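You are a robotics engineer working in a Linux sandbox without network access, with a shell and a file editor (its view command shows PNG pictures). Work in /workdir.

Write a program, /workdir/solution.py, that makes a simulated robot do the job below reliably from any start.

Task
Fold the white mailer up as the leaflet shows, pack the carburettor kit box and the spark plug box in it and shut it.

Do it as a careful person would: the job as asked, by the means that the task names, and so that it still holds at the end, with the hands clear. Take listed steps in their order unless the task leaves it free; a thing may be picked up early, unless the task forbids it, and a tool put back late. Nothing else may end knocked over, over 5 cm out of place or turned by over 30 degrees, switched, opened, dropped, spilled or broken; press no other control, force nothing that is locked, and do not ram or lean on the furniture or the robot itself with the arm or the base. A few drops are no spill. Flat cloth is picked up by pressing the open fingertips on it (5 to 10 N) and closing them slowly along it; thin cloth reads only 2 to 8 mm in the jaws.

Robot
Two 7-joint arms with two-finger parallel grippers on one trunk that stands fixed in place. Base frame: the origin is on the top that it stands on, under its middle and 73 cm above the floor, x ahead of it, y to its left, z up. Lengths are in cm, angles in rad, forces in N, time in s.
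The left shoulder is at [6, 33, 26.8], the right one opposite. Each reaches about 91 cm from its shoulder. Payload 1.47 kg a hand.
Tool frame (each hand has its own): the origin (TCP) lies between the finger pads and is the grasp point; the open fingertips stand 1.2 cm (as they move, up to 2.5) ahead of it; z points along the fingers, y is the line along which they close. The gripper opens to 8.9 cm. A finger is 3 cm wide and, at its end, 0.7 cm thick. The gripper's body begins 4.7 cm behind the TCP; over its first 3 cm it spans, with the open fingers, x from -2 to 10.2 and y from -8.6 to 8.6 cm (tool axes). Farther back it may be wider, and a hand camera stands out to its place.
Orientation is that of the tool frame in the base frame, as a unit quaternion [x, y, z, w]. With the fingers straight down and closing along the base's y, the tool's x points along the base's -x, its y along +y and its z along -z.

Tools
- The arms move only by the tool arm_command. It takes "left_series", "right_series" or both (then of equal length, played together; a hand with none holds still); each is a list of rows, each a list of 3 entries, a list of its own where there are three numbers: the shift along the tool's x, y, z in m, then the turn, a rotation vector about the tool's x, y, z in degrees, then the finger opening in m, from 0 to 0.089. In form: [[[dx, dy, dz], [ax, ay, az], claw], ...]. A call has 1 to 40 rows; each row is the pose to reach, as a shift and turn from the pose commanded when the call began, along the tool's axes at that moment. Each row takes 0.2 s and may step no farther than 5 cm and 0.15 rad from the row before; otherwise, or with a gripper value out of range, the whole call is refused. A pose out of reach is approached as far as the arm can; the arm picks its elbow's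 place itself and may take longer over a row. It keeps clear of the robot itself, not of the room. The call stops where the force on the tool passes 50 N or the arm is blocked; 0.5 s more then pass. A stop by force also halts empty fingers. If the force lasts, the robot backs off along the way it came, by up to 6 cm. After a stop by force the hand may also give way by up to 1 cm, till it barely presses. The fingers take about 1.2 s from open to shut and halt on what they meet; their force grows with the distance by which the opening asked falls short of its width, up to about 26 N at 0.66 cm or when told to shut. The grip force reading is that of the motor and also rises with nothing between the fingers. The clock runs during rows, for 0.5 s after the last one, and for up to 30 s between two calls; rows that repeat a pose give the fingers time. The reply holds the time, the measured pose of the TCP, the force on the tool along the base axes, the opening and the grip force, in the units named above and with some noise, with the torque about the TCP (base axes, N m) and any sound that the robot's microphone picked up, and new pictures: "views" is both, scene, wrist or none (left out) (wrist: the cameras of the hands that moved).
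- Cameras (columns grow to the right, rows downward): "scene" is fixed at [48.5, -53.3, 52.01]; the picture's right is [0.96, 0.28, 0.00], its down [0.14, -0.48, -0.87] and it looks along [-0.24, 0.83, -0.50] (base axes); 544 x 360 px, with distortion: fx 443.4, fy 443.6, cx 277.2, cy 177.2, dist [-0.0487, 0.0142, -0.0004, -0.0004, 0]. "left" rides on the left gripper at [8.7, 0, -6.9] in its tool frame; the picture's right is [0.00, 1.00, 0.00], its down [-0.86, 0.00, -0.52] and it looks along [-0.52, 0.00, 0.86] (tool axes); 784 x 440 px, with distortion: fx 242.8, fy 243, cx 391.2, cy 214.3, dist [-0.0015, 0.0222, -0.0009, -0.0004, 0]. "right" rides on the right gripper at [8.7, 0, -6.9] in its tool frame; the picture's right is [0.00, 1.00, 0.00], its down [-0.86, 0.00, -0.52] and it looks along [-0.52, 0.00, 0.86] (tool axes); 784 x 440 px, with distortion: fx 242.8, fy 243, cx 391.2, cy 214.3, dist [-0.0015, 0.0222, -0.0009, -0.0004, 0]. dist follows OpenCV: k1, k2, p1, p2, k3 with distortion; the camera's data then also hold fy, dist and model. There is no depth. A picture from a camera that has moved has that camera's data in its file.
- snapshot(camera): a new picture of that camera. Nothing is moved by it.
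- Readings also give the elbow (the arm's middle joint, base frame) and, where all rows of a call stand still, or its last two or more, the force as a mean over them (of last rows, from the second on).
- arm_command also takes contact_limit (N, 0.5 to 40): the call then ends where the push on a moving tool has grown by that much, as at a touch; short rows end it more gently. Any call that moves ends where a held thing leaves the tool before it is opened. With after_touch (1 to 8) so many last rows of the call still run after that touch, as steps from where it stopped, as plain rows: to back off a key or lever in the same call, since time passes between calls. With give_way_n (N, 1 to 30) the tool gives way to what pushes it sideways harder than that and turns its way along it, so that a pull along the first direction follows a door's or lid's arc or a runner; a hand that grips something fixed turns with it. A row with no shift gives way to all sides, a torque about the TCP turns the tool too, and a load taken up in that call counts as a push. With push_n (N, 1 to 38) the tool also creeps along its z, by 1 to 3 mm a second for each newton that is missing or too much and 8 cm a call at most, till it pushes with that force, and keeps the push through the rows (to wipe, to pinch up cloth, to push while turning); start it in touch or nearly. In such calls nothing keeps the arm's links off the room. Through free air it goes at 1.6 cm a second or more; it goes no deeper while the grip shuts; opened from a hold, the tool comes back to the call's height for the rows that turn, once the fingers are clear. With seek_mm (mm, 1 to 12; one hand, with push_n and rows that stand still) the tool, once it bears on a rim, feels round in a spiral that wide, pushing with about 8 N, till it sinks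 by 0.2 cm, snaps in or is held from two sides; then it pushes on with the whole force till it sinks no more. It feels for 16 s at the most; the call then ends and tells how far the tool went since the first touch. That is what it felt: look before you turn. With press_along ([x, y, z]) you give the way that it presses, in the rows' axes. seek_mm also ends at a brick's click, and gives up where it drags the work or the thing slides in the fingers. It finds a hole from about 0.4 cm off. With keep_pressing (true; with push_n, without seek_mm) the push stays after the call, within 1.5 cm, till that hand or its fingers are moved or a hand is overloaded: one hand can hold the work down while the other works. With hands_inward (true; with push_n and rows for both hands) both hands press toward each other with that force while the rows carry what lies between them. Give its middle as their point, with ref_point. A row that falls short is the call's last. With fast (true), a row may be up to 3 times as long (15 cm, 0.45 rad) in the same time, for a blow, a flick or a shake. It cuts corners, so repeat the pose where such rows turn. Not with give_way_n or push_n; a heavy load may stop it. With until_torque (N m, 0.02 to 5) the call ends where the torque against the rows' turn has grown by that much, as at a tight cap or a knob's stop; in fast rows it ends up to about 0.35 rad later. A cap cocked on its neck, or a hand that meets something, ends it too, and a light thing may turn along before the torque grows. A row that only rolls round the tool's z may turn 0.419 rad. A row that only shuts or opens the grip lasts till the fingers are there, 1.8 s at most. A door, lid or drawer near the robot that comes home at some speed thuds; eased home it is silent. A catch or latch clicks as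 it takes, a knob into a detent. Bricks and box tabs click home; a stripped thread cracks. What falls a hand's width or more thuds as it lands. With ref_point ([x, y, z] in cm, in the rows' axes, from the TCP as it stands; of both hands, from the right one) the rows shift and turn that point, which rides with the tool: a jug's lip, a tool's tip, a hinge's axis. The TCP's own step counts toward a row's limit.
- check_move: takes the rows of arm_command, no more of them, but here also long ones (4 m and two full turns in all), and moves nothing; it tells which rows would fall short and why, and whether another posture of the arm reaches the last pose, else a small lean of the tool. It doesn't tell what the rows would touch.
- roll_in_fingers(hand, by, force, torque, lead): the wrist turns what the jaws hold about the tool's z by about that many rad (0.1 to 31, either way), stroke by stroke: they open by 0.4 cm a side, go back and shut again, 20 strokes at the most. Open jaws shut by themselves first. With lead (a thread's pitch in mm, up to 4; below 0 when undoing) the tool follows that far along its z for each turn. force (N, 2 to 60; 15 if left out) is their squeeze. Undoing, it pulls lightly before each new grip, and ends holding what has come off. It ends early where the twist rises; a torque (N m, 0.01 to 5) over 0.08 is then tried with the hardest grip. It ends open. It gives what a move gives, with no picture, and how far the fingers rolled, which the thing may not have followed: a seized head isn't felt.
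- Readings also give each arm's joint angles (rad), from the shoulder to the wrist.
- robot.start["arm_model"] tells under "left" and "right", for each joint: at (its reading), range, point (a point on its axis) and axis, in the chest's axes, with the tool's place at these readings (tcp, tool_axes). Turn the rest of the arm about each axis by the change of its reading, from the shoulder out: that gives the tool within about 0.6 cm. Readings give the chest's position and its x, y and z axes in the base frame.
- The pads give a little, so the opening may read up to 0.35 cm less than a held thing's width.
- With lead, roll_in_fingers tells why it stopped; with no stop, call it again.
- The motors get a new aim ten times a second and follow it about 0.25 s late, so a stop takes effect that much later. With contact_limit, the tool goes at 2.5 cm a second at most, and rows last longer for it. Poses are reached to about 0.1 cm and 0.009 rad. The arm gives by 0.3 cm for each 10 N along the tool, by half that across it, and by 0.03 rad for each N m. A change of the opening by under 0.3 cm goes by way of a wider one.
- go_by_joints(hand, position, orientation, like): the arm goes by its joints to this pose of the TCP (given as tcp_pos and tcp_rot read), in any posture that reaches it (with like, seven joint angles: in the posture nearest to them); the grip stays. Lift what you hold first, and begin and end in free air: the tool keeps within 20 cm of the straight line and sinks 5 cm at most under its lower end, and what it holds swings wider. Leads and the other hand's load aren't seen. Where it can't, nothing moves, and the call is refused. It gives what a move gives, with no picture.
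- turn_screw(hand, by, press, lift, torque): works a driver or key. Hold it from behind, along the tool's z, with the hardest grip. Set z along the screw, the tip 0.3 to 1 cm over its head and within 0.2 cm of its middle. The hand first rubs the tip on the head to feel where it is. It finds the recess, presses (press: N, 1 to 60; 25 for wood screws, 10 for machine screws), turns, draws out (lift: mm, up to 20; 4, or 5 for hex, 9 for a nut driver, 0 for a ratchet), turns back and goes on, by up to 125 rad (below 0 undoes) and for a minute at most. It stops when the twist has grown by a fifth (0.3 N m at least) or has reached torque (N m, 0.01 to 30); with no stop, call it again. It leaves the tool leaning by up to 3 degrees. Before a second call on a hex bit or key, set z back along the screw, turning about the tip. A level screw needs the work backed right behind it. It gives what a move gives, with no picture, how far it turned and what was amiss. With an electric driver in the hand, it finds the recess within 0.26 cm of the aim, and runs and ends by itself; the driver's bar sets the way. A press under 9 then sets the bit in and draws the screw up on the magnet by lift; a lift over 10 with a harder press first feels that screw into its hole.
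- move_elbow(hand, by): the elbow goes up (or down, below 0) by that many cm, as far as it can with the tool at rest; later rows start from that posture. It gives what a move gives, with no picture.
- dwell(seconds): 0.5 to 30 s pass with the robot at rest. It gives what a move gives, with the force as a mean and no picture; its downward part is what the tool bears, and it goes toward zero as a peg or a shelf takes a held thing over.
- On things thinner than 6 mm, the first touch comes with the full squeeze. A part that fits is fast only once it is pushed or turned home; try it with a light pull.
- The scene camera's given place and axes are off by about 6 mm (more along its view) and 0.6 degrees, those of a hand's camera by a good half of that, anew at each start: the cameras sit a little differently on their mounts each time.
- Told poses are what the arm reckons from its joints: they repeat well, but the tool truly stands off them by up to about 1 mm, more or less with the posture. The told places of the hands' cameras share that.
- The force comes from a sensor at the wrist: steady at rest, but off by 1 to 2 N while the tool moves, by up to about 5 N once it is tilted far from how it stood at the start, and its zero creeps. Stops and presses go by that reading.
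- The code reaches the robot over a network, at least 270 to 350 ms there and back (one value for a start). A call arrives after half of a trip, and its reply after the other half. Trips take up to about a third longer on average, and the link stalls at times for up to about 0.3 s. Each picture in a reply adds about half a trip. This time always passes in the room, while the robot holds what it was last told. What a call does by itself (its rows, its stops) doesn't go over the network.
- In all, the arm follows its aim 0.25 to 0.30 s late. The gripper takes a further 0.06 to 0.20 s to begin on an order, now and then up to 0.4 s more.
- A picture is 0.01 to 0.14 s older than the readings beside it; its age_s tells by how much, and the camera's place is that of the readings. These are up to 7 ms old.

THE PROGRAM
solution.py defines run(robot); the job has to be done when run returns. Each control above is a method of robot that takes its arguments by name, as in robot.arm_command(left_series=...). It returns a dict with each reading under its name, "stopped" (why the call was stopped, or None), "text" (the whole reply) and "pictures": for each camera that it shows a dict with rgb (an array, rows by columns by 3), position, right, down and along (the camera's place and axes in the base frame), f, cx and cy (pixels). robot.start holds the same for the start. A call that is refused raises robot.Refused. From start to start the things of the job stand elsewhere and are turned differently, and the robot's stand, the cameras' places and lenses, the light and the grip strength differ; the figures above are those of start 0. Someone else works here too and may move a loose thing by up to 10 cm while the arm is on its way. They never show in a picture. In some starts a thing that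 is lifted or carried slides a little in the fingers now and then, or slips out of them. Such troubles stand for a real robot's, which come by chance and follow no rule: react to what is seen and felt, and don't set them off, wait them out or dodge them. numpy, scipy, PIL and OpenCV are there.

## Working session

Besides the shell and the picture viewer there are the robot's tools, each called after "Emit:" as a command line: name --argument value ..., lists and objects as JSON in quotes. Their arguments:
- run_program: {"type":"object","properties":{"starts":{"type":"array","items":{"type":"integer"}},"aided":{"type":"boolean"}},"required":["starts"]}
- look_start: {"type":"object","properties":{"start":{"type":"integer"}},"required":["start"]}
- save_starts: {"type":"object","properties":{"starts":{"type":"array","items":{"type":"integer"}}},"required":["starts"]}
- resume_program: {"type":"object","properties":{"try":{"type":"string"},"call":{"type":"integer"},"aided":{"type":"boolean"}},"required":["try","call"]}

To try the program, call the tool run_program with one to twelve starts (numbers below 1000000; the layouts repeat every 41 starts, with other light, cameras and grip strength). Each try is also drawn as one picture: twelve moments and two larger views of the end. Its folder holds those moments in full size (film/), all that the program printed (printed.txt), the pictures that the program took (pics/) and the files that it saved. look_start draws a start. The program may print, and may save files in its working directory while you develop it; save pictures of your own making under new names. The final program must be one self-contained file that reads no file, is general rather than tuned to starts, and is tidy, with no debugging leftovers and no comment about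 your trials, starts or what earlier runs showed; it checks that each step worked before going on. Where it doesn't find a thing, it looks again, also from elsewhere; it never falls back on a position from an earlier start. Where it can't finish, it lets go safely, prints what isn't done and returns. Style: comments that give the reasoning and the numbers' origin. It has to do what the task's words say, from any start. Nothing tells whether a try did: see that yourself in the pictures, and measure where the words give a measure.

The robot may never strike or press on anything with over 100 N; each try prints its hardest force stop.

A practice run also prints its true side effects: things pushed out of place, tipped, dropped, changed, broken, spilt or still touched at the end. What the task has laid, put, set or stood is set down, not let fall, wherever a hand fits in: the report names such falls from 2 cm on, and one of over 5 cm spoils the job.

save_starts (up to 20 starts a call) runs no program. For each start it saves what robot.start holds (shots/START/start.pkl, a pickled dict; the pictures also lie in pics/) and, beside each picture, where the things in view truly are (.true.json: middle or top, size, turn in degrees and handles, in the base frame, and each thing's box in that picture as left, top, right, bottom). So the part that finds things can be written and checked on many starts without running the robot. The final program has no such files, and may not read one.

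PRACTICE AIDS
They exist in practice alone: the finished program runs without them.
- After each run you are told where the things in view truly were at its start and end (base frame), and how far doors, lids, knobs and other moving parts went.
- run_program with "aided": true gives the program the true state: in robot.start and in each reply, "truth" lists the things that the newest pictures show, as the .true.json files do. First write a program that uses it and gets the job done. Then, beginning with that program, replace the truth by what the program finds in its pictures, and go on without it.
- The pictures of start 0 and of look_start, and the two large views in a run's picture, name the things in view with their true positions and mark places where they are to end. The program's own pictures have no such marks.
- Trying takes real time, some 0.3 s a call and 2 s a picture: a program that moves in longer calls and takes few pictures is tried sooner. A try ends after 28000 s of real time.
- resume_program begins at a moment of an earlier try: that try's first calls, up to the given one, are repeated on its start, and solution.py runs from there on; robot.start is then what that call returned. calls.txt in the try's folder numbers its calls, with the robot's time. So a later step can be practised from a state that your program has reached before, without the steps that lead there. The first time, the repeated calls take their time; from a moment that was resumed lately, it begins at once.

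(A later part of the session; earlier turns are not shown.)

```bash
cd /workdir; cat src/f_job.py
```

```text
# ---------------------------------------------------------------- the job

# A hand needs some 24 cm from its own column, and the lid must clear the pole, so the mailer is
# slid and turned between the steps.  These places leave the arms the widest margins.
Places = namedtuple('Places', 'hand_over spread detour work pack tuck square shut parking')
# Where the lid lies toward the robot, the leaflet stands behind it and there is room ahead.
ROOMY = Places(hand_over=Frame(25, 4, 95),                              # either hand reaches the front wall
               spread=Frame(27, 12, 160), detour=[],                    # the back wall is creased; the way on
               work={1: Frame(26, -3, 67), -1: Frame(26.5, 1, 112)},    # each side is rolled
               pack=Frame(26.5, 1, 112), tuck=Frame(26.5, 1, 112),
               square=Frame(27, 0, 90),                                 # both hands reach the lid's wings
               shut=Frame(27, -4, 90),                                  # the left hand gets behind the box
               parking={1: [(26, y) for y in (38, 44, 50, 56, 62)], -1: [(26, -34)]})   # for cartons in the way
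# Where it lies away from the robot, the leaflet stands ahead (x > 42), and the bench may end at
# a wall on the right (y < -50), with clutter before it (x > 21, y < -18).
CRAMPED = Places(hand_over=Frame(22, 10, 90), spread=Frame(19, 15.5, 160), detour=[Frame(21.5, 14, 120)],
                 work={1: Frame(28.5, 17, 88), -1: Frame(26, 25, 88)},
                 pack=Frame(24, 8, 85), tuck=Frame(24.5, 12.5, 115), square=Frame(23.5, 6, 85), shut=Frame(23.5, 0, 91),
                 parking={1: [(26, y) for y in (50, 56, 62)], -1: [(28, -27)]})

PRY_V = -5              # the front wall is pried beside its notch, across from the hand's own side
FLAP_U = 2              # the side flaps are pushed here, where the hand clears the lid
SLACK = 2               # the fingers open this much wider than a carton
TOUCH = 8               # N; a descent ends on anything that it meets with this force


class Job:
    def __init__(self, robot):
        self.arms = Arms(robot)
        self.go = self.arms.go
        self.errors = {hand: np.zeros(6) for hand in SIDE}
        self.mailer = self.places = None
        self.views = []         # the pictures of the last look
        self.cartons = {}
        self.blocked = []       # poses that a hand did not get to, and does not try again

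    # ------------------------------------------------------------ looking

    def view(self, hand):
        picture = self.arms.robot.snapshot(camera=hand)['pictures'][hand]
        return View(hand, picture, self.arms.capsules(hand), self.errors[hand])

    def look(self, *hands, loose=(), thorough=False):
        """Measure the mailer, and its `loose` folds, from where the hands are.  If it is not as
        expected, try other folds and places ever farther off."""
        views = self.views = [self.view(hand) for hand in hands]

        def fitted(start):
            return refine(views, refine(views, start, loose), loose, widest=0.4)

        def refolded():
            return [best.bent({name: best.folds.get(name, 0) + by}) for name in loose for by in (-40, -25, -12, 12, 25, 40)]

        best = fitted(self.mailer)
        for starts in (refolded, lambda: search_places(views, self.mailer, 2.8, 8, 0.7),
                       lambda: search_places(views, self.mailer, 13.2, 40, 1.2), refolded):
            if best.support > 0.5 and not thorough:
                break
            best = max([best, *map(fitted, starts())], key=lambda fit: fit.support + 0.03 * (fit is best))
        need(best.support > 0.35, 'the mailer is not to be seen as it should be')
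        self.mailer = best
        return best

    def home(self, *hands, opening=None):
        for hand in hands:
            self.arms.travel(hand, self.arms.home[hand]._replace(claw=opening))

    def survey(self):
        """Find the blank and the cartons.  The blank's known outline, seen from three sides and
        heights, also shows how each camera truly sits."""
        for _ in range(3):
            self.home(LEFT, RIGHT, opening=8.9)
            views = [self.view(hand) for hand in SIDE]
            for hand, side in SIDE.items():
                for place, axes in (((30, 9 + 5 * side, 13), tool(0)),
                                    ((27, 9 + side, 20), tool(-90 * side, 20, 90 * side)),
                                    ((32, 9 - side, 14), tool(180, 31, 0))):
                    self.go(hand, Pose(np.array(place, float), axes, None), WAIT)
                    views.append(self.view(hand))
                self.home(hand)
            if self.find_blank(views):
                break
        else:
            raise Failed('the flat mailer is not to be found')
        self.places = ROOMY if sin(self.mailer.yaw) > 0 else CRAMPED
        if self.places is CRAMPED:
            self.arms.mind_wall(-50.3)
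            self.home(RIGHT)
        for kind in (CARBURETTOR_KIT, SPARK_PLUG):
            self.cartons[kind] = find_carton(views, kind) or self.seek_carton(kind)

    def find_blank(self, views):
        def fitted(guess):
            for error in self.errors.values():
                error[:] = 0
            guess = search_places(views[2:], guess, 2.1, 6, 0.7)[0]
            return refine(views, refine(views, guess, calibrate=True), calibrate=True, widest=0.5)

        guesses = search_places(views[3::3], Mailer(22, 10, 90, {}), 26, 180, 2.0)
        self.mailer = fitted(max(guesses, key=lambda guess: fitted(guess).support))
        # If the blank was moved meanwhile, the pictures disagree.
        agree = [refine([view], self.mailer, widest=0.3) for view in views[2:]]
        return self.mailer.support > 0.6 and all(fit.support > 0.5 and fit.near(self.mailer, 0.5, 1.5) for fit in agree)

    def seek_carton(self, kind):
        """Look for a carton from above each side of the bench, and from behind each column."""
        for x, y, camera, lean in ((30, 36, 0, 0), (34, 20, 0, 10), (30, 20, 180, 31), (32, 46, 150, 31), (26, 56, 30, 10), (20, 60, 100, 15)):
            for hand, side in SIDE.items():
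                pose = Pose(np.array([x, side * y, 24.0]), tool(side * camera, lean, side * camera + 180 * (camera > 0)), 8.9)
                if side < 0 and (y > 50 or self.arms.model[hand].ease(pose) < 0.1):
                    continue
                self.arms.travel(hand, pose)
                carton = find_carton([self.view(hand)], kind)
                self.home(hand)
                if carton:
                    return carton
        raise Failed(f'the {kind.name} is not to be found')

    # ------------------------------------------------------------ holding and letting go

    def is_blocked(self, pose):
        return any(np.linalg.norm(pose.p - other.p) < 1 and np.abs(pose.R - other.R).max() < 0.1 for other in self.blocked)

    def pinches(self, hand, thickness=2 * CARD):
        return -0.15 < self.arms.opening(hand) - thickness < 0.4

    def take_hold(self, what, hands, grip, wide, away, thickness=2 * CARD, loose=()):
        """Look from `away` cm before a part of the mailer, then grip it.  `grip(side, opening)`
        gives the pose on the mailer as last seen."""
        def both(way, **options):
            return self.arms.together({hand: way(SIDE[hand]) for hand in hands}, **options)

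        planned = self.mailer
        both(lambda side: [backed(grip(side, wide), away), WAIT])
        need(self.look(LEFT, RIGHT, loose=loose).near(planned, 3, 10), 'the mailer has been moved')
        both(lambda side: [backed(grip(side, wide), 5.5)])
        need(both(lambda side: [grip(side, wide)], contact_limit=TOUCH), f'a finger ran into {what}')
        both(lambda side: [WAIT, grip(side, 0), WAIT, WAIT])
        need(all(self.pinches(hand, thickness) for hand in hands), f'the fingers missed {what}')

    def let_go(self, hand, opening, away=9):
        self.go(hand, claw(opening), WAIT, WAIT, backed(self.arms.aim[hand], away)._replace(claw=None))

    def carry(self, hand, panel, *goals):
        """Move the holding hand so that the mailer goes through these states."""
        self.go(hand, *[self.mailer.riding(panel, self.arms.aim[hand], goal) for goal in goals])
        self.mailer = goals[-1]

    def slide(self, hand, frame):
        self.carry(hand, 'floor', *[self.mailer.at(step) for step in self.mailer.way_to(frame)])

    def bend(self, hand, panel, angle):
        self.carry(hand, panel, *[self.mailer.bent({panel: a}) for a in steps(self.mailer.folds[panel], angle, 7)])

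    def withdraw(self):
        """Wherever the hands are, set down what they carry, open them and draw them back."""
        for hand in SIDE:
            pose, opening = self.arms.pose(hand), self.arms.opening(hand)
            self.arms.aim[hand] = pose._replace(claw=self.arms.aim[hand].claw)
            with suppress(Failed):
                if self.arms.aim[hand].claw == 0 and opening > 1.7:
                    self.go(hand, Pose(np.r_[pose.p[:2], 2.7], None, None), contact_limit=3)
            with suppress(Failed):
                if pose.p[2] < 20:
                    self.let_go(hand, min(8.9, opening + 2))
                    self.go(hand, raised(self.arms.aim[hand], max(0, 18 - self.arms.aim[hand].p[2])))
        self.home(LEFT, RIGHT, opening=8.9)

    # ------------------------------------------------------------ the cartons

    @staticmethod
    def carton_grip(carton, camera, lean, u, height=0.0, opening=0):
        """Across the carton's width at u, leaning toward its +u end.  The fingers' lowest
        corner stays clear of the blank, which may lie beside it."""
        tips = [u, 0, carton.lift + 0.4 + 1.5 * sin(lean) + height]
        return carton.pose(tips, tool(camera, lean, 0), max(opening, carton.width), opening)

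    @staticmethod
    def carton_way(carton, goal):
        """Straight out from beside the columns first."""
        out = Frame(max(carton.o[0], 24), carton.o[1], carton.yaw)
        return [carton.at(frame) for frame in [carton] + carton.way_to(out) + out.way_to(goal)]

    @staticmethod
    def clear_of_clutter(pose, carton):
        """Things up to 9 cm high stand about the back of the bench (x < 14) beyond the left
        column (y > 43), though not within some 7 cm of a carton's middle.  This is how far a
        hand keeps from where they could be."""
        corners = np.array([[14, max(43, carton.o[1] + 7), 9], [min(14, carton.o[0] - 8), 43, 9]])
        return min(((end - corners) * [1, -1, 1]).max(1).min() - radius for *ends, radius in hand_capsules(pose) for end in ends)

    def plan_move(self, carton, goals, grips, enough=0.25):
        """The hand, the carton's end, the grip and the goal with which a move is easiest."""
        best = (-np.inf,)
        # More than 20 cm into the other half, the other arm is in the way.
        hands = [HAND[side] for side in sorted(HAND, key=lambda side: -side * carton.o[1])
                 if min(side * place.o[1] for place in [carton] + goals) > -20]
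        for hand, grip, end in itertools.product(hands, grips, (0, 180)):
            start = carton.changed([0, 0, end])
            model, low = self.arms.model[hand], self.carton_grip(start, *grip, 0, carton.width + SLACK)
            pick = [backed(raised(low, 2.5), 10), raised(low, 2.5), low]
            if self.is_blocked(low):
                continue
            room = 0.13 + min(self.clear_of_clutter(pose, carton) for pose in pick) / 25
            if min(room, model.ease(*pick)) <= best[0]:
                continue
            for goal in goals:
                ease = min(room, model.ease(*pick, *[self.carton_grip(place, *grip, 2) for place in self.carton_way(start, goal)[::-7][::-1]]))
                if ease > best[0]:
                    best = (ease, hand, start, grip, goal)
                if ease > enough:
                    return best
        return best

    def pick(self, kind, plan):
        """Take hold of a carton as `plan(carton)` says; look first, as it may have been moved."""
        for _ in range(5):
            ease, hand, carton, grip, goal = plan(self.cartons[kind])
            need(ease > -0.05, f'the {kind.name} is out of reach')
            wide = carton.width + SLACK
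            above = self.carton_grip(carton, *grip, 2.5, wide)
            self.arms.travel(hand, backed(raised(above, 3), 10)._replace(claw=8.9))
            self.go(hand, backed(above, 7)._replace(claw=8.9), WAIT)
            seen = find_carton([self.view(hand)], kind, carton)
            if seen and abs(wrap(seen.yaw - carton.yaw)) > 90:
                seen = seen.changed([0, 0, 180])
            if seen and seen.near(carton, 1.5, 12):
                carton = seen
                low = self.carton_grip(carton, *grip, 0, wide)
                self.go(hand, claw(wide), WAIT, WAIT)
                if self.go(hand, raised(low, 2.5), low, contact_limit=TOUCH):
                    self.go(hand, WAIT, self.carton_grip(carton, *grip), WAIT, WAIT)
                    if self.holds(hand, carton):
                        return hand, carton, grip, goal
                else:
                    self.blocked.append(low)
                self.go(hand, claw(wide), WAIT)
                seen = None
            self.go(hand, backed(raised(self.arms.aim[hand], 4), 8))
            self.home(hand, opening=8.9)
            self.cartons[kind] = seen or self.seek_carton(kind)
        raise Failed(f'the {kind.name} cannot be gripped')

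    def holds(self, hand, carton):
        return abs(self.arms.opening(hand) - carton.width + 0.1) < 0.55

    def set_down(self, hand, carton, grip):
        """Lower a held carton till it stands, which it does sooner if it slid in the fingers."""
        self.go(hand, self.carton_grip(carton, *grip, -0.25), contact_limit=3)
        self.go(hand, WAIT, claw(carton.width + 1.2), WAIT, WAIT)

    def swept(self):
        """Points on the bench that the blank, or a hand close above the bench, will pass."""
        places, start, turn = self.places, self.mailer, self.turn_left()
        flat = start.edges()[::4]
        tray = flat[flat[:, 0] > -12]
        points = [start.world(flat)]
        if turn:
            points += [Frame(x, start.o[1], yaw).world(flat) for yaw in start.yaw + np.linspace(0, turn, 20) for x in (start.o[0], 19)]
            start = Frame(21, start.o[1], start.yaw + turn)
        points += [frame.world(flat) for frame in start.way_to(places.spread)]
        stations = [places.spread, *places.detour, places.work[-1], places.work[1]]
        points += [frame.world(tray) for a, b in zip(stations, stations[1:]) for frame in a.way_to(b)]
        points += [start.world([(u, v, 0) for u in (14, 17) for v in (-8, -5, -2)])]
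        points += [frame.world([sided(side, u, v, 0) for u in (-1, 5) for v in (25, 28)]) for side, frame in places.work.items()]
        return np.vstack(points)

    def park(self, kind, obstacles):
< truncated lines 269-605 >
...k_fold), self.ear_path(side, 'front', -12, 170)
        self.go(hand, at(-9, 18, 4), *back)
        self.arms.dwell(2)
        self.go(hand, *back[-2:5:-1], at(0, 17, 5), at(9, 17, 4), *front)
        self.arms.dwell(2)
        self.go(hand, *front[-2:5:-1], at(FLAP_U, 15, 5))
        self.mailer = self.mailer.bent({('back ear', side): back_fold / 2, ('front ear', side): 85})

    def ear_grip(self, u, z, width=2 * CARD, opening=0):
        return self.mailer.pose([u, -EAR_HINGE - 0.55 * (width > 1), z], tool(0, 20, 0), width, opening)

    def clasp_ears(self):
        """The right hand pinches both ears of its side at once, the back ear drawn down till the
        back wall is upright.  That holds both walls up and frees the left hand."""
        self.fold_ears(-1, 140)
        ears = [('back ear', -1), ('front ear', -1)]
        self.go(RIGHT, self.lookout(-1), WAIT)
        back = self.look(RIGHT, LEFT, loose=['back'] + ears).folds['back']
        need(back > 63, 'the back wall has sunk back')
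        # The ear's tip sinks by 1 cm for each 13 degrees that the wall rises.
        u, z = -1.3, 1.6 + (90 - back) / 13
        self.go(RIGHT, self.mailer.pose([2, -14, 10], tool(0, 20, 0), 5), self.ear_grip(u + 2.5, z + 6, 5, 5), WAIT,
                self.ear_grip(u, z, 5, 5), WAIT, self.ear_grip(u, z), WAIT, WAIT)
        need(self.pinches(RIGHT), 'the ears are not in the fingers')
        sink = (87.5 - back) / 13
        u, z = u + 0.8 * sink, z - sink
        self.go(RIGHT, self.ear_grip(u + 0.1, z - 0.7), WAIT, WAIT, self.ear_grip(u, z - 0.2), WAIT, step=0.25)
        self.mailer = self.mailer.bent({'back': 87, 'front': 87, **dict.fromkeys(ears, 90)})
        self.let_go(LEFT, 2.5)

    def true_up_walls(self):
        """The side wall's top only fits between the front and back walls if neither leans
        inward, and its tab only latches with the back wall above 82 degrees."""
        for _ in range(4):
            need(self.pinches(RIGHT), 'the ears slipped out of the fingers')
            folds = self.look(LEFT, RIGHT, loose=['back', 'front']).folds
            need(min(folds['back'], folds['front']) > 76, 'an ear slipped out of the fingers')
            steepest = max(folds['back'], folds['front'])
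            if steepest < 90 and folds['back'] > 84:
                return
            self.go(RIGHT, raised(self.arms.aim[RIGHT], (steepest - 88.5) / 13), WAIT, WAIT)
        need(steepest < 91 and folds['back'] > 82, 'the front and back walls do not stand upright')

    # ------------------------------------------------------------ the sides

    def raise_flap(self, side):
        """The holding hand tips the mailer by 6 degrees, so that a fingertip gets under the
        flap's end; the fingertip then swings the whole flap upright."""
        hand, holder, axes = HAND[side], HAND[-side], tool(0, 45, 90 * side)
        held = self.arms.aim[holder]

        def at(v, z):
            return self.mailer.pose(sided(side, FLAP_U, v, z), axes)

        arc = []
        for angle in steps(5, 90, 9):
            under = sided(side, 0, sin(angle), -cos(angle))
            clear = CARD + tip_reach(axes, under)
            arc.append(at(HALF_WIDTH + 11.5 * cos(angle) + clear * sin(angle), CARD + 11.5 * sin(angle) - clear * cos(angle)))
        self.go(hand, at(26, 7), at(25, 1.1))
        self.go(holder, self.mailer.swung(held, sided(side, 0, -12, 0), side * X, 6))
        self.go(hand, at(21, 1.1))
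        self.arms.together({hand: arc[:1] * 3, holder: [held]})
        self.go(hand, *arc[1:], *[at(*place) for place in ((9.9, 11), (8.5, 10), (7, 8.95))])

    def jaws(self, side, *rows):
        """A path of the open fingers across a side flap.  Each row: v and z of the inner
        fingertip, then of the outer."""
        def pose(inner, outer):
            apart = outer - inner
            return self.mailer.pose(sided(side, FLAP_U, *(inner + outer) / 2),
                                    tool(0, np.degrees(np.arctan2(-apart[1], apart[0])), 90 * side), np.linalg.norm(apart))

        rows = np.array(rows, float)
        return [pose(row[:2], row[2:]) for a, b in zip(rows, rows[1:])
                for row in np.linspace(a, b, int(np.abs(b - a).max() / 0.7) + 2)[1:]]

    def roll_flap(self, side):
        """The fingers come astride the flap.  The outer one keeps the outer wall upright while
        the inner one rolls the rest over the ears and down."""
        hand, astride = HAND[side], (7, 8.95, 10.5, 5.45)
        if self.is_curled(side):
            self.go(hand, *self.jaws(side, (20, 16, 23.5, 12.5), (20, 13, 23.5, 7), (13, 8.5, 17, 2.5), (9.5, 9.5, 13.5, 4), astride), WAIT)
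        else:
            self.raise_flap(side)
            self.go(hand, *self.jaws(side, (7, 8.95, 7.02, 8.93), astride), WAIT, WAIT, WAIT)
        # Should the tab not latch, the flap springs back to this curl.
        self.mailer = self.mailer.bent({('outer', side): 45, ('top', side): 49, ('inner', side): 55})
        self.go(hand, *self.jaws(side, astride, (6, 6.8, 9.6, 3.7), (5.8, 5, 9.55, 3.4), (6.2, 3.2, 9.55, 3.2)))

    def is_curled(self, side):
        return ('inner', side) in self.mailer.folds

    def astride(self, side, z, width, opening=None, u=-2):
        """Astride a side wall with the outer pad on its outer face, leaning off the lid."""
        return self.mailer.pose(sided(side, u, 9.48 - width / 2, z), tool(0, 26, 0), width, opening)

    def press_top(self, side, width, force, idle):
        """With the fingers this deep, the palm bears on the side wall's top."""
        z = 1.6 - force / 45
        for _ in range(3):
            self.go(HAND[side], self.astride(side, z, width), WAIT, WAIT, step=0.2)
            missing = force - (self.push_on(HAND[side], Z) - idle)
            if missing < 4:
                break
            z -= min(0.5, missing / 24)

    def latch(self, side):
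        """Squeeze the inner wall upright, then press the top down till the tab clicks home."""
        hand = HAND[side]
        self.arms.heard = ''
        self.go(hand, self.astride(side, 3, 3.4), self.astride(side, 1.9, 3.4), WAIT, step=1.5)
        idle = self.push_on(hand, Z)
        for _ in range(5):
            self.go(hand, self.astride(side, 1.9, 2.4), WAIT, WAIT)
            self.press_top(side, 2.4, 25, idle)
            self.go(hand, self.astride(side, 1.9, 2.4), WAIT, self.astride(side, 1.9, 1.1), self.astride(side, 1.9, 0.95, 0), WAIT, WAIT, step=0.25)
            self.go(hand, self.astride(side, 1.9, 1.4), WAIT, WAIT)
            self.press_top(side, 1.4, 28, idle)
            self.go(hand, self.astride(side, 2, 0.95, 1.5), WAIT)
            if 'click' in self.arms.heard:
                self.mailer = self.mailer.bent({(name, side): 90 for name in ('outer', 'top', 'inner', 'front ear', 'back ear')})
                return
        raise Failed(f"the {hand} side wall's tab does not click into its slot")

    def first_side(self):
        self.hold_front_upright()
        self.clasp_ears()
        self.go(LEFT, self.places.work[1].pose([-3, 28, 17.5], tool(0, 10, 90)))
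        self.slide(RIGHT, self.places.work[1])
        self.go(LEFT, self.lookout(1), WAIT)
        self.true_up_walls()
        if not self.is_curled(1):
            self.fold_ears(1, 170)
        self.roll_flap(1)
        self.latch(1)
        # The left hand takes over at the finished wall, which now keeps the front and the back up.
        self.go(LEFT, self.astride(1, 2.2, 0.95, 0), WAIT, WAIT)
        self.let_go(RIGHT, 3)
        self.go(RIGHT, self.places.work[-1].pose([-3, -24, 16], tool(0, 20, -90)))
        self.mailer = self.mailer.bent({'front': 86, 'back': 88, ('back ear', -1): 72, ('front ear', -1): 85})

    def take_side_wall(self, u, z):
        self.take_hold('the side wall', [LEFT], lambda side, opening: self.astride(side, z, 0.95, opening, u), 4, 11, 0.85)

    def restore(self, frame):
        """Slide the tray back to its place if it has been moved."""
        if not self.mailer.near(frame, 2.5, 8):
            self.take_side_wall(2, 3.2)
            self.slide(LEFT, frame)
            self.let_go(LEFT, 3)
            self.home(LEFT)

    def second_side(self):
        if not self.pinches(LEFT, 0.85):
            self.take_side_wall(-2, 2.2)
        self.slide(LEFT, self.places.work[-1])
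        self.go(RIGHT, self.lookout(-1), WAIT)
        self.look(RIGHT, LEFT, loose=['back', 'front', ('back ear', -1), ('front ear', -1)])
        need(self.pinches(LEFT, 0.85), 'the side wall slipped out of the fingers')
        if not self.is_curled(-1):
            # The back ear could not be overbent enough while its wall leant back.
            axes, path = tool(0, 48, -90), self.ear_path(-1, 'back', 60, 170)
            self.go(RIGHT, *[self.mailer.pose(point, axes) for point in ((0, -17, 9), (-1, -15, 3.5))], *path)
            self.arms.dwell(2)
            self.go(RIGHT, *path[-2::-1], self.mailer.pose([FLAP_U, -15, 5], axes))
        self.roll_flap(-1)
        self.latch(-1)
        self.mailer = self.mailer.bent({'front': 85, 'back': 89.5})
        self.arms.together({hand: [self.astride(side, 2.2, 0.95, 4), WAIT, WAIT, backed(self.astride(side, 2.2, 0.95, 4), 12)]
                            for hand, side in SIDE.items()})

    # ------------------------------------------------------------ the lid

    def tuck_grip(self, opening=0):
        """The right hand pinches the tuck from its -v end."""
        return self.mailer.pinch('tuck', [-25.6, -4.8, CARD], np.column_stack([X, -Z, Y]), opening)

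    def crease_tuck(self):
        """The left hand holds the tray, which is too light to stand against the crease."""
        self.take_side_wall(2, 3.2)
        self.slide(LEFT, self.places.tuck)
        self.take_hold('the tuck', [RIGHT], lambda _, opening: self.tuck_grip(opening), 3.5, 9)
        # Leaning the lid forward first keeps the hand's camera away from the pole.
        states = [{'lid': a} for a in steps(self.mailer.folds.get('lid', 0), 26, 6)] \
            + [{'back': 90, 'lid': 26 - a / 5, 'tuck': a} for a in steps(self.mailer.folds.get('tuck', 0), 84, 7)] \
            + [{'back': 91, 'lid': 10, 'tuck': a} for a in steps(84, 40, 7)]
        self.carry(RIGHT, 'tuck', *[self.mailer.bent(folds) for folds in states])
        need(self.pinches(RIGHT), 'the tuck slipped out of the fingers')
        self.let_go(RIGHT, 3)
        self.go(RIGHT, self.arms.home[RIGHT]._replace(claw=3.5))
        self.mailer = self.mailer.bent({'lid': 7, 'tuck': 39})
        self.slide(LEFT, self.places.square)
        self.let_go(LEFT, 3, 8)
        self.home(LEFT, RIGHT, opening=3.5)

    def wing_grip(self, side, opening=0):
        """A hand pinches a wing from the lid's free end, with its camera outward."""
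        return self.mailer.pinch(('wing', side), sided(side, -17.85, WING_HINGE + 3.5, CARD),
                                 rot(Y, -90) @ tool(90 * side, 10, 90 * side), opening)

    def carry_by_wings(self, *goals):
        self.arms.together({hand: [self.mailer.riding(('wing', side), self.arms.aim[hand], goal) for goal in goals]
                            for hand, side in SIDE.items()})
        self.mailer = goals[-1]

    def enter_wings(self):
        """Both hands fold their wings a little past square and lower the lid by them, till the
        wings' round edges are between the side walls."""
        self.restore(self.places.square)
        self.take_hold('a wing', [LEFT, RIGHT], self.wing_grip, 3.5, 7, loose=['lid', 'tuck'])
        lid, wing = self.mailer.folds['lid'], self.mailer.folds.get(('wing', 1), 0)

        def state(lid_fold, wing_fold):
            return self.mailer.bent({'lid': lid_fold, ('wing', 1): wing_fold, ('wing', -1): wing_fold, 'tuck': 32})

        self.carry_by_wings(*[state(np.interp(a, [wing, 96], [lid, 6]), a) for a in steps(wing, 96, 7)],
                            *[state(a, np.interp(a, [30, 45], [96, 92])) for a in steps(6, 45, 5)])
        self.carry_by_wings(*[self.mailer.at(frame) for frame in self.mailer.way_to(self.places.shut)])
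        need(self.pinches(LEFT) and self.pinches(RIGHT), 'a wing slipped out of the fingers')

    def lid_point(self, lid, v=0):
        """On the lid's outer face, 2.5 cm behind the tuck's crease."""
        return self.mailer.bent({'lid': lid}).point_on('lid', [-18.9, v, 0])

    def over_tuck(self, lid, tuck, out=4.5, v=0):
        """The open right hand astride the tuck's crease: one fingertip on the lid, the other
        `out` cm along the tuck.  Closing it folds the tuck with nothing inside the box."""
        rear = self.lid_point(lid, v)
        apart = self.mailer.bent({'lid': lid, 'tuck': tuck}).point_on('tuck', [-21.4 - out, v, 0]) - rear
        axes = rot(Y, np.degrees(np.arctan2(-apart[2], apart[0]))) @ tool(270, 20, 270)
        return backed(self.mailer.pose(rear + apart / 2, axes, np.linalg.norm(apart)), 1.5 * sin(20))

    def thumb(self, lid, width=7):
        """The rear fingertip alone on the lid."""
        pose = self.mailer.pose(self.lid_point(lid) + slope(-35) * width / 2, rot(Y, 35) @ tool(270, 20, 270), width)
        return backed(pose, 1.5 * sin(20))

    def backstop(self, u, v=0, z=4.5):
        return self.mailer.pose([u, v, z], rot(Y, -8) @ tool(75, 14, 90))

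    def shut_lid(self):
        self.enter_wings()
        at = self.mailer.pose
        over = self.over_tuck(44, 32, v=-1.5)
        self.let_go(RIGHT, 1.6, 4)
        self.go(RIGHT, at([8, -15, 14], tool(0, 45, 0), 2), at([4, -10, 20], tool(300, 20, 330), 6.5), backed(over, 4), over, WAIT)
        # Folding the tuck pushes the box backward, so the left hand stands behind it.
        self.let_go(LEFT, 1.6, 4)
        self.go(LEFT, at([8, 17, 14], tool(0, 45, 0), 2), at([-3, 17, 14], tool(50, 5, 45)),
                self.backstop(-9, 9, 11), self.backstop(-8), self.backstop(-6.5), WAIT)
        # The tuck's tip passes behind the front wall at 114 degrees, with the lid near 60.
        self.go(RIGHT, *[self.over_tuck(np.interp(a, [90, 114], [45, 46]), a, v=np.interp(a, [32, 60], [-1.5, 0])) for a in steps(32, 114, 5)], WAIT)
        self.go(RIGHT, *[self.over_tuck(a, np.interp(a, [57, 67], [114, 106]), np.interp(a, [51, 67], [4.5, 2.6])) for a in steps(46, 67, 3)], WAIT)
        self.go(RIGHT, self.thumb(68, 6), WAIT, *[self.thumb(a) for a in steps(68, 84, 4)], WAIT)
        idle = self.push_on(RIGHT, Z)
        for lid in (89, 92, 95, 97):
            self.go(RIGHT, self.thumb(lid), WAIT, WAIT)
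            if self.push_on(RIGHT, Z) - idle > 8:
                break
        self.go(RIGHT, raised(self.thumb(89), 12))
        self.go(LEFT, self.backstop(-8), self.backstop(-9, 9, 11), at([-3, 17, 16], tool(50, 5, 45)), WAIT)
        self.mailer = self.mailer.bent({'lid': 90, 'tuck': 88, ('wing', 1): 89, ('wing', -1): 89})
        shut = self.look(LEFT, RIGHT, loose=['lid']).folds['lid'] > 85
        self.home(LEFT, RIGHT)
        need(shut, 'the lid does not stay shut')
```

```bash
cd /workdir; sed -n 266,610p src/f_job.py
```

```text
        return np.vstack(points)

    def park(self, kind, obstacles):
        """Shift a carton, just clear of the bench, to a free spot where it is easy to pick."""
        def plan(carton):
            side = 1 if carton.o[1] > (self.mailer.o[1] if self.places is ROOMY else -20) else -1
            spots = [Frame(x, y, 90 + turn) for x, y in self.places.parking[side] for turn in (0, -40, 40)]
            free = [spot for spot in spots if carton.at(spot).gaps(obstacles).min() > 2.5]
            # Leaning the wrist away from a column takes the arm out of its tightest bend.
            return self.plan_move(carton, free[:6] or [max(spots, key=lambda spot: carton.at(spot).gaps(obstacles).min())],
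                                  [(0, 25, 0), (0, 38, 2.5), (0, 25, 3), (0, 25, -2.5), (0, 12, 0), (180, 20, 0), (180, 45, 2.5)])

        hand, carton, grip, goal = self.pick(kind, plan)
        self.go(hand, *[self.carton_grip(place, *grip, 0.9) for place in self.carton_way(carton, goal)], WAIT)
        need(self.holds(hand, carton), f'the {kind.name} slipped out of the fingers')
        self.cartons[kind] = carton.at(goal)
        self.set_down(hand, carton.at(goal), grip)
        self.go(hand, raised(self.arms.aim[hand], 13))
        self.home(hand, opening=8.9)

    def make_room(self):
        for kind in self.cartons:
            for _ in range(3):
                carton = self.cartons[kind]
                if carton.gaps(self.swept()).min() > 1.5 and self.packing_plan(carton, self.places.pack)[0] > 0.15:
                    break
                self.park(kind, self.swept())

    @staticmethod
    def packed(kind, tray):
        """The cartons lie side by side across the tray, where the open hand fits between the
        side walls, and leave the walls free for the wings and the tuck."""
        return Carton(*tray.world([-0.6, 1.9 if kind == CARBURETTOR_KIT else -3.7, 0])[:2], tray.yaw, kind, 2 * CARD)

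    def packing_plan(self, carton, tray):
        # With less lean the hand meets the lid, with more the front wall.
        return self.plan_move(carton, [self.packed(carton.kind, tray)], [(0, 28, -1), (0, 18, -1)])

    def pack(self):
        for _ in range(5):
            self.arms.together({hand: [self.mailer.pose(sided(side, 3, 11.5, 15), tool(0, 8, 0), 6), WAIT] for hand, side in SIDE.items()})
            self.look(LEFT, RIGHT)
            missing = [kind for kind in self.cartons if not any(self.lies_inside(view, kind) for view in self.views)]
            self.home(LEFT, RIGHT)
            if not missing:
                return
            self.restore(self.places.pack)
            self.put_in(missing[0])
        raise Failed('a box does not get into the mailer')

    def put_in(self, kind):
        if self.packing_plan(self.cartons[kind], self.mailer)[0] < 0.1:
            self.park(kind, self.mailer.world(self.mailer.edges()))
        hand, carton, grip, goal = self.pick(kind, lambda carton: self.packing_plan(carton, self.mailer))
        # The carton travels low, in case it slips.  It rises beside the tray, in front of the
        # wings, and goes over the side wall with 2 cm to spare.
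        side = np.sign(self.mailer.local(carton.o)[1])
        beside = carton.at(Frame(*self.mailer.world(sided(side, 4, 19, 0))[:2], goal.yaw))
        self.go(hand, *[self.carton_grip(place, *grip, 2.8) for place in self.carton_way(carton, beside)], WAIT)
        for _ in range(3):
            tray = self.look(LEFT, RIGHT)
            carton = self.packed(kind, tray)
            need(self.holds(hand, carton), f'the {kind.name} slipped out of the fingers')
            self.go(hand, self.carton_grip(beside, *grip, 8.6), self.carton_grip(carton, *grip, 8.3), self.carton_grip(carton, *grip, 7))
            if self.go(hand, self.carton_grip(carton, *grip, 2), contact_limit=TOUCH):
                self.set_down(hand, carton, grip)
                self.go(hand, backed(self.arms.aim[hand], 12))
                self.go(hand, self.mailer.pose(sided(SIDE[hand], 3, 11.5, 15), tool(0, 8, 0), 6))
                return
            self.go(hand, self.carton_grip(carton, *grip, 8.3), self.carton_grip(beside, *grip, 8.6), WAIT)
        self.go(hand, self.carton_grip(beside, *grip, 2.8), contact_limit=3)
        raise Failed(f'the {kind.name} does not go down into the mailer')

    def lies_inside(self, view, kind):
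        """Whether the carton's colour shows low down between the tray's walls."""
        spots = np.stack(np.meshgrid(np.arange(-4.5, 4.6, 0.25), np.arange(-8, 8.1, 0.25), [kind.size[2] + 2 * CARD]), -1).reshape(-1, 3)
        spots = self.mailer.world(spots[~self.mailer.hides(spots, units(self.mailer.local(view.eye) - spots))])
        area = view.sample(np.float32(coloured(view, kind)), view.project(spots[view.sees(spots)])).sum() * 0.25 ** 2
        return area > 2.0

    # ------------------------------------------------------------ the front and back walls

    def push_on(self, hand, direction):
        return self.mailer.R.T @ self.arms.force(hand) @ direction

    def press(self, hand, u, v, axes, force):
        """Hold a flat panel down with shut fingers.  The arm gives about 1 cm for 30 N, and also
        sideways; that is made up for, as a fingertip that slides under load jams."""
        at = self.mailer.pose
        tips = np.array([u, v, 2 * CARD + tip_reach(axes, Z)])
        self.go(hand, at(tips + 3 * Z, axes), WAIT)
        need(self.go(hand, at(tips + 0.7 * Z, axes), WAIT, WAIT, contact_limit=TOUCH), 'something lies on the card')
        idle, tips = self.arms.force(hand), tips - min(0.35, force / 20) * Z
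        for _ in range(9):
            self.go(hand, at(tips, axes), WAIT, WAIT, step=0.3)
            felt = (self.arms.force(hand) - idle) @ self.mailer.R
            if felt[2] > max(force - 4, 0.7 * force):
                return
            tips = tips + [*np.clip(0.03 * felt[:2], -0.2, 0.2), -min(0.45, (force - felt[2]) / 25)]
        raise Failed('the card cannot be held down')

    def turn_left(self):
        """How far the blank is yet to turn, anticlockwise, for its front wall to be in reach."""
        return 0 if abs(wrap(self.mailer.yaw - 90)) < (90 if self.places is ROOMY else 30) else (80 - self.mailer.yaw) % 360

    def turned_blank(self, pivot, angle):
        return self.mailer.at(Frame(*(pivot + rot(Z, angle) @ (self.mailer.o - pivot))[:2], self.mailer.yaw + angle))

    def clear_ahead(self, pose):
        """How far a hand keeps from where the leaflet, which leans back, could be, and from the
        clutter, which begins a hand's breadth beyond the blank's flaps."""
        return min(min(41.5 + 0.7 * z - x, max(21 - x, y + 30 - self.mailer.o[1], z - 9)) - radius
                   for *ends, radius in hand_capsules(pose) for x, y, z in ends)

    def plan_stroke(self, pivot):
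        """The longest push, up to 60 degrees, on the side of a flap that one hand can make while
        the other pins the blank: the angle, the pushing hand, its poses, the edge's outward
        direction and the axes of the pinning hand."""
        best = (0,)
        angles = np.r_[0, steps(0, min(60, self.turn_left()), 10)]
        edges = [((4.77, 19.5, 0), X), ((-23.5, 7.75, 0), Y), ((-17.5, 13.6, 0), Y), ((-4.77, -19.5, 0), -X)]
        for (point, outward), side, camera in itertools.product(edges, HAND, (0, 90, 180, 270)):
            axes, poses = tool(camera), []
            for angle in angles:
                pose = self.turned_blank(pivot, angle).pose(point + tip_reach(axes, outward) * outward + 0.05 * Z, axes)
                way = [raised(start, 12) for start in (poses or [pose])[:1]] + poses[-1:] + [pose, raised(pose, 12)]
                if self.clear_ahead(pose) < 1 or self.arms.model[HAND[side]].ease(*way) < 0.12:
                    break
                poses.append(pose)
            for lean, toward, turn in itertools.product((20, 35), range(0, 360, 60), (0, 90, -90, 180)):
                pin = tool(turn, lean, toward)
                low = Frame(0, 0, 90).pose(pivot + Z, pin)
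                if not poses or angles[len(poses) - 1] <= best[0] or self.arms.model[HAND[-side]].ease(raised(low, 11), low) < 0.12:
                    continue
                free = list(itertools.takewhile(lambda pose: self.arms.gap_between({HAND[side]: pose, HAND[-side]: low}) > 3
                                                and capsule_gaps(hand_capsules(pose), hand_capsules(low)).min() > 2, poses))
                if free and angles[len(free) - 1] > best[0]:
                    best = (angles[len(free) - 1], HAND[side], free, self.mailer.R @ outward, pin)
            if best[0] == angles[-1]:
                break
        need(best[0], 'the blank cannot be turned')
        return best

    def turn_blank(self):
        """Card slides as easily under a finger as on the bench, so it cannot be dragged.  It is
        pinned with one hand instead, and pushed round by its cut edges with the other.  The pin
        is light: against more friction the pushing fingers ride up onto the card."""
        for _ in range(10):
            if not self.turn_left():
                return
            # Turned about this point, the blank also moves out from the pole, as far as its flap
            # lets it, which sweeps past the leaflet at a yaw of 12 degrees.
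            outward = np.interp(wrap(self.mailer.yaw), [-60, 0], [17, 21]) - self.mailer.o[0]
            pivot = self.mailer.o + np.clip(outward, -5, 5) * np.array([cos(60), sin(60), 0])
            pivot[0] = max(pivot[0], 15)
            angle, hand, poses, off_edge, pin = self.plan_stroke(pivot)
            holder, pinned, axes = HAND[-SIDE[hand]], self.mailer.local(pivot), self.mailer.R.T @ pin
            before = poses[0]._replace(p=poses[0].p + off_edge)
            self.arms.travel(holder, self.mailer.pose(pinned + 12 * Z, axes))
            self.press(holder, *pinned[:2], axes, 4)
            self.arms.travel(hand, raised(before, 12))
            need(self.go(hand, raised(before, 1), WAIT, contact_limit=TOUCH), 'something lies beside the blank')
            self.go(hand, before, WAIT, WAIT, *poses, WAIT, step=2)
            self.mailer = self.turned_blank(pivot, angle)
            self.arms.together({name: [raised(self.arms.aim[name], 12), WAIT] for name in SIDE})
            self.look(LEFT, RIGHT)
            self.home(hand, holder)
        raise Failed('the blank does not turn')

    def outer_pad(self, side, point, lean):
        """The pad of the outer of two open fingers at a point before the front wall's edge."""
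        return self.mailer.pose(point - 1.6 * slope(-lean), rot(Y, lean) @ tool(-90 * side), 3.2)

    def pry(self, side, height, first_lean, plan):
        """Push the pad against the front wall's cut edge and take the edge up by friction.
        `plan` lists the wall's angle, the hand's lean and the push along the wall."""
        hand, hinge, radius, angle, lean = HAND[side], sided(side, HALF_DEPTH, PRY_V, height), 5.7, 0, first_lean
        self.go(hand, *[self.outer_pad(side, sided(side, 12.6, PRY_V, z), lean) for z in (3, 0.7)], WAIT, WAIT)
        idle = self.arms.force(hand) @ self.mailer.R
        self.go(hand, self.outer_pad(side, sided(side, 12.6, PRY_V, height), lean), WAIT,
                self.outer_pad(side, hinge + radius * X, lean), WAIT, WAIT, step=0.3)
        for new_angle, new_lean, push in plan:
            excess = self.push_on(hand, slope(angle)) - idle @ slope(angle) - push
            new_radius = min(6.2, radius + np.clip(0.05 * excess, -0.25, 0.25))
            self.go(hand, *[self.outer_pad(side, hinge + np.interp(f, [0, 0.5], [radius, new_radius]) * slope(angle + (new_angle - angle) * f),
                                           lean + (new_lean - lean) * f) for f in (0.25, 0.5, 0.75, 1)], step=0.7)
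            angle, lean, radius = new_angle, new_lean, new_radius

    def front_grip(self, fold, v, lean=0, opening=0, side=1):
        """A hand on the front wall, 3.4 cm deep, leaning toward its own side."""
        return self.mailer.bent({'front': fold}).pinch('front', sided(side, HALF_DEPTH + 2.9, v, CARD),
                                                       rot(Y, 90) @ tool(-90 * side, lean, 90 * side), opening)

    def plan_prying(self):
        """The side whose hand pries, and how the other presses, in line with the push, so that
        the arms do not meet.  An upright press is the firmest, so those come first."""
        best = (-np.inf,)
        for side in HAND:
            prying = [self.outer_pad(side, sided(side, 15, PRY_V, 12), 6), self.outer_pad(side, sided(side, 11, PRY_V, 0), 6),
                      self.front_grip(50, PRY_V, 0, 3, side)]
            reach = self.arms.model[HAND[side]].ease(*prying)
            for (lean, toward), camera in itertools.product(((10, 180), (20, 180), (20, 225), (20, 250), (30, 225), (30, 250),
                                                             (30, 275), (20, 275), (20, 100)), (90, 270)):
                hold = sided(side, -2.5, PRY_V, 0), tool(camera * side, lean, toward * side)
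                low, high = (self.mailer.pose(hold[0] + z * Z, hold[1]) for z in (1, 12))
                ease = min(reach, self.arms.model[HAND[-side]].ease(high, low),
                           *[self.arms.gap_between({HAND[side]: a, HAND[-side]: b}) / 25 for a, b in zip(prying, (high, low, low))])
                if ease > best[0] and not self.is_blocked(high):
                    best = (ease, side, *hold)
                if best[0] > 0.15:
                    return best
        return best

    def pry_front_wall(self):
        """Flat card cannot be pinched: one hand holds the floor down, the other pries.  Gives
        the hand that then has the wall."""
        planned = self.mailer
        ease, side, hold, axes = self.plan_prying()
        need(ease > -0.1, 'the front wall is out of reach')
        hand, holder = HAND[side], HAND[-side]
        self.blocked.append(planned.pose(hold + 12 * Z, axes))
        self.arms.travel(holder, self.blocked[-1])
        self.arms.travel(hand, self.outer_pad(side, sided(side, 15, PRY_V, 12), 6))
        self.press(holder, *hold[:2], axes, 28)
        self.blocked.pop()
        need(self.look(LEFT, RIGHT).near(planned, 1.5, 8), 'the mailer has been moved')
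        # The first lift leaves the edge high enough for the fingertip to get under it.
        self.pry(side, 0.05, 6, [(6, 6, 11), (16, 6, 11), (26, 6, 11)])
        self.go(hand, *[self.outer_pad(side, sided(side, u, PRY_V, 1.6), lean) for u, lean in ((11.2, 10), (12.6, 15))])
        self.pry(side, 0.25, 15, [(7, 18, 9), (17, 30, 8), (30, 42, 5)])
        self.go(hand, self.outer_pad(side, sided(side, HALF_DEPTH, PRY_V, CARD) + 4.6 * slope(36), 45),
                self.front_grip(50, PRY_V, 0, 3, side), self.front_grip(50, PRY_V, 0, 0, side), WAIT, step=1)
        need(self.pinches(hand), 'the front wall did not come up')
        self.mailer = self.mailer.bent({'front': 50})
        self.go(holder, raised(self.arms.aim[holder], 12))
        self.home(holder)
        return hand

    def take_front_wall(self, v, lean):
        self.take_hold('the front wall', [LEFT], lambda _, opening: self.front_grip(self.mailer.folds['front'], v, lean, opening),
                       3.2, 8, loose=['front', 'back'] if self.mailer.folds.get('back', 0) > 20 else ['front'])

    def crease_walls(self):
        """A crease springs back by half of its deepest fold.  So the floor is swung right over
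        the back wall, which lies on the bench with the lid; laid flat again, it leaves the back
        wall standing at some 70 degrees.  The front wall is overbent likewise."""
        spread = self.places.spread
        # With the front wall upright, its ear clears the left column.
        self.bend(LEFT, 'front', 84)
        self.slide(LEFT, spread)
        self.arms.travel(RIGHT, spread.pose([-17, -17, 16], tool(300, 25, 200), 0))
        mailer = self.look(RIGHT, LEFT)
        need(self.pinches(LEFT) and mailer.near(spread, 3, 10), 'the front wall slipped out of the fingers')
        held, front, back = self.arms.aim[LEFT], mailer.folds['front'], mailer.folds.get('back', 0)

        def swing(start, end):
            # The front wall bends the other way meanwhile, which keeps the hand within reach.
            # Past upright, the hand bears down a little, so that the crease cannot slide away.
            bent = [(a, mailer.bent({'front': np.interp(a, [0, 40, 100, 145], [front, 15, -18, -23])})) for a in steps(start, end, 6)]
            return [raised(mailer.swung(mailer.riding('front', held, state), [-HALF_DEPTH, 0, CARD], -Y, a),
                           np.interp(a, [90, 112, 145], [0, -0.25, 0])) for a, state in bent]

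        axes = tool(270, 42, 180)
        self.go(LEFT, WAIT, *swing(0, back))
        self.go(RIGHT, mailer.pose([-15, -1, 8], axes))
        self.press(RIGHT, -10.2, -1, axes, 15)
        self.go(LEFT, *swing(back, 112))
        self.go(RIGHT, mailer.pose([-15, -1, 5], axes), mailer.pose([-23, -18, 13], tool(280, 12, 180)))
        self.home(RIGHT)
        self.go(LEFT, *swing(112, 145))
        self.arms.dwell(20)
        self.go(LEFT, *swing(145, 0), held)
        self.mailer = mailer.bent({'back': 70})
        self.bend(LEFT, 'front', 112)
        self.arms.dwell(2)
        self.bend(LEFT, 'front', 84)

    def raise_walls(self):
        # Below 45 degrees there is no room for a finger under the wall.
        if self.mailer.folds.get('front', 0) < 45:
            self.make_room()
            self.turn_blank()
            if self.pry_front_wall() == RIGHT:
                # Creased, the wall stays up for the left hand to take over.
                self.slide(RIGHT, self.places.hand_over)
                self.bend(RIGHT, 'front', 105)
                self.arms.dwell(2)
                self.bend(RIGHT, 'front', 54)
                self.let_go(RIGHT, 3)
                self.home(RIGHT)
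        if not self.pinches(LEFT):
            self.take_front_wall(PRY_V, 0)
        self.crease_walls()
        for frame in [*self.places.detour, self.places.work[-1]]:
            self.slide(LEFT, frame)
        self.bend(LEFT, 'front', 58)
        need(self.pinches(LEFT), 'the front wall slipped out of the fingers')
        self.let_go(LEFT, 3.2, 8)
        self.go(RIGHT, self.lookout(-1), WAIT)
        need(self.look(RIGHT, LEFT, loose=['back', 'front']).folds['back'] > 65, 'the back wall does not stay up')

    def hold_front_upright(self):
        """The left hand takes the wall's +v end, to leave the -v side to the other hand."""
        self.take_front_wall(5.3, 25)
        if not self.mailer.near(self.places.work[-1], 1.5, 4):
            self.slide(LEFT, self.places.work[-1])
        # Past upright, the front wall would be in the way of the side walls' tops.
        self.bend(LEFT, 'front', 90)
        self.bend(LEFT, 'front', 86)
        self.go(RIGHT, self.lookout(-1), WAIT)
        self.look(RIGHT, LEFT, loose=['back'])

    # ------------------------------------------------------------ the ears

    def lookout(self, side):
        """From here a hand sees its side of the mailer, and comes down to it."""
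        return self.mailer.pose(sided(side, -3, 20, 13), tool(0, 42, 90 * side))

    def ear_path(self, side, wall, first, last):
        """Shut fingertips push an ear round its crease, 3.4 cm out from it."""
        front = 1 if wall == 'front' else -1
        up, inward = (slope(self.mailer.folds[wall] + a) * [front, 1, 1] for a in (0, 90))
        hinge, path = sided(side, HALF_DEPTH * front, EAR_HINGE, CARD) + 2.6 * up, []
        for angle in np.r_[first, steps(first, last, 13)]:
            # The hand leans outward, and off the lid while it is at the back.
            axes = rot(Y, np.interp(angle, [50, 110], [10, 25]) * (front < 0)) \
                @ tool(0, np.interp(angle, [65, 140], [50 - 5 * front, 22]), 90 * side)
            along = cos(angle) * side * Y + sin(angle) * inward
            outer = sin(angle) * side * Y - cos(angle) * inward
            path.append(self.mailer.pose(hinge + 3.4 * along + (CARD + tip_reach(axes, outer)) * outer, axes))
        return path

    def fold_ears(self, side, back_fold):
        """Folded nearly flat against its wall, an ear springs back to about square."""
        hand, axes = HAND[side], tool(0, 48, 90 * side)

        def at(u, v, z):
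            return self.mailer.pose(sided(side, u, v, z), axes)

        back, front = self.ear_path(side, 'back', -12, back_fold), self.ear_path(side, 'front', -12, 170)
        self.go(hand, at(-9, 18, 4), *back)
        self.arms.dwell(2)
        self.go(hand, *back[-2:5:-1], at(0, 17, 5), at(9, 17, 4), *front)
        self.arms.dwell(2)
        self.go(hand, *front[-2:5:-1], at(FLAP_U, 15, 5))
```

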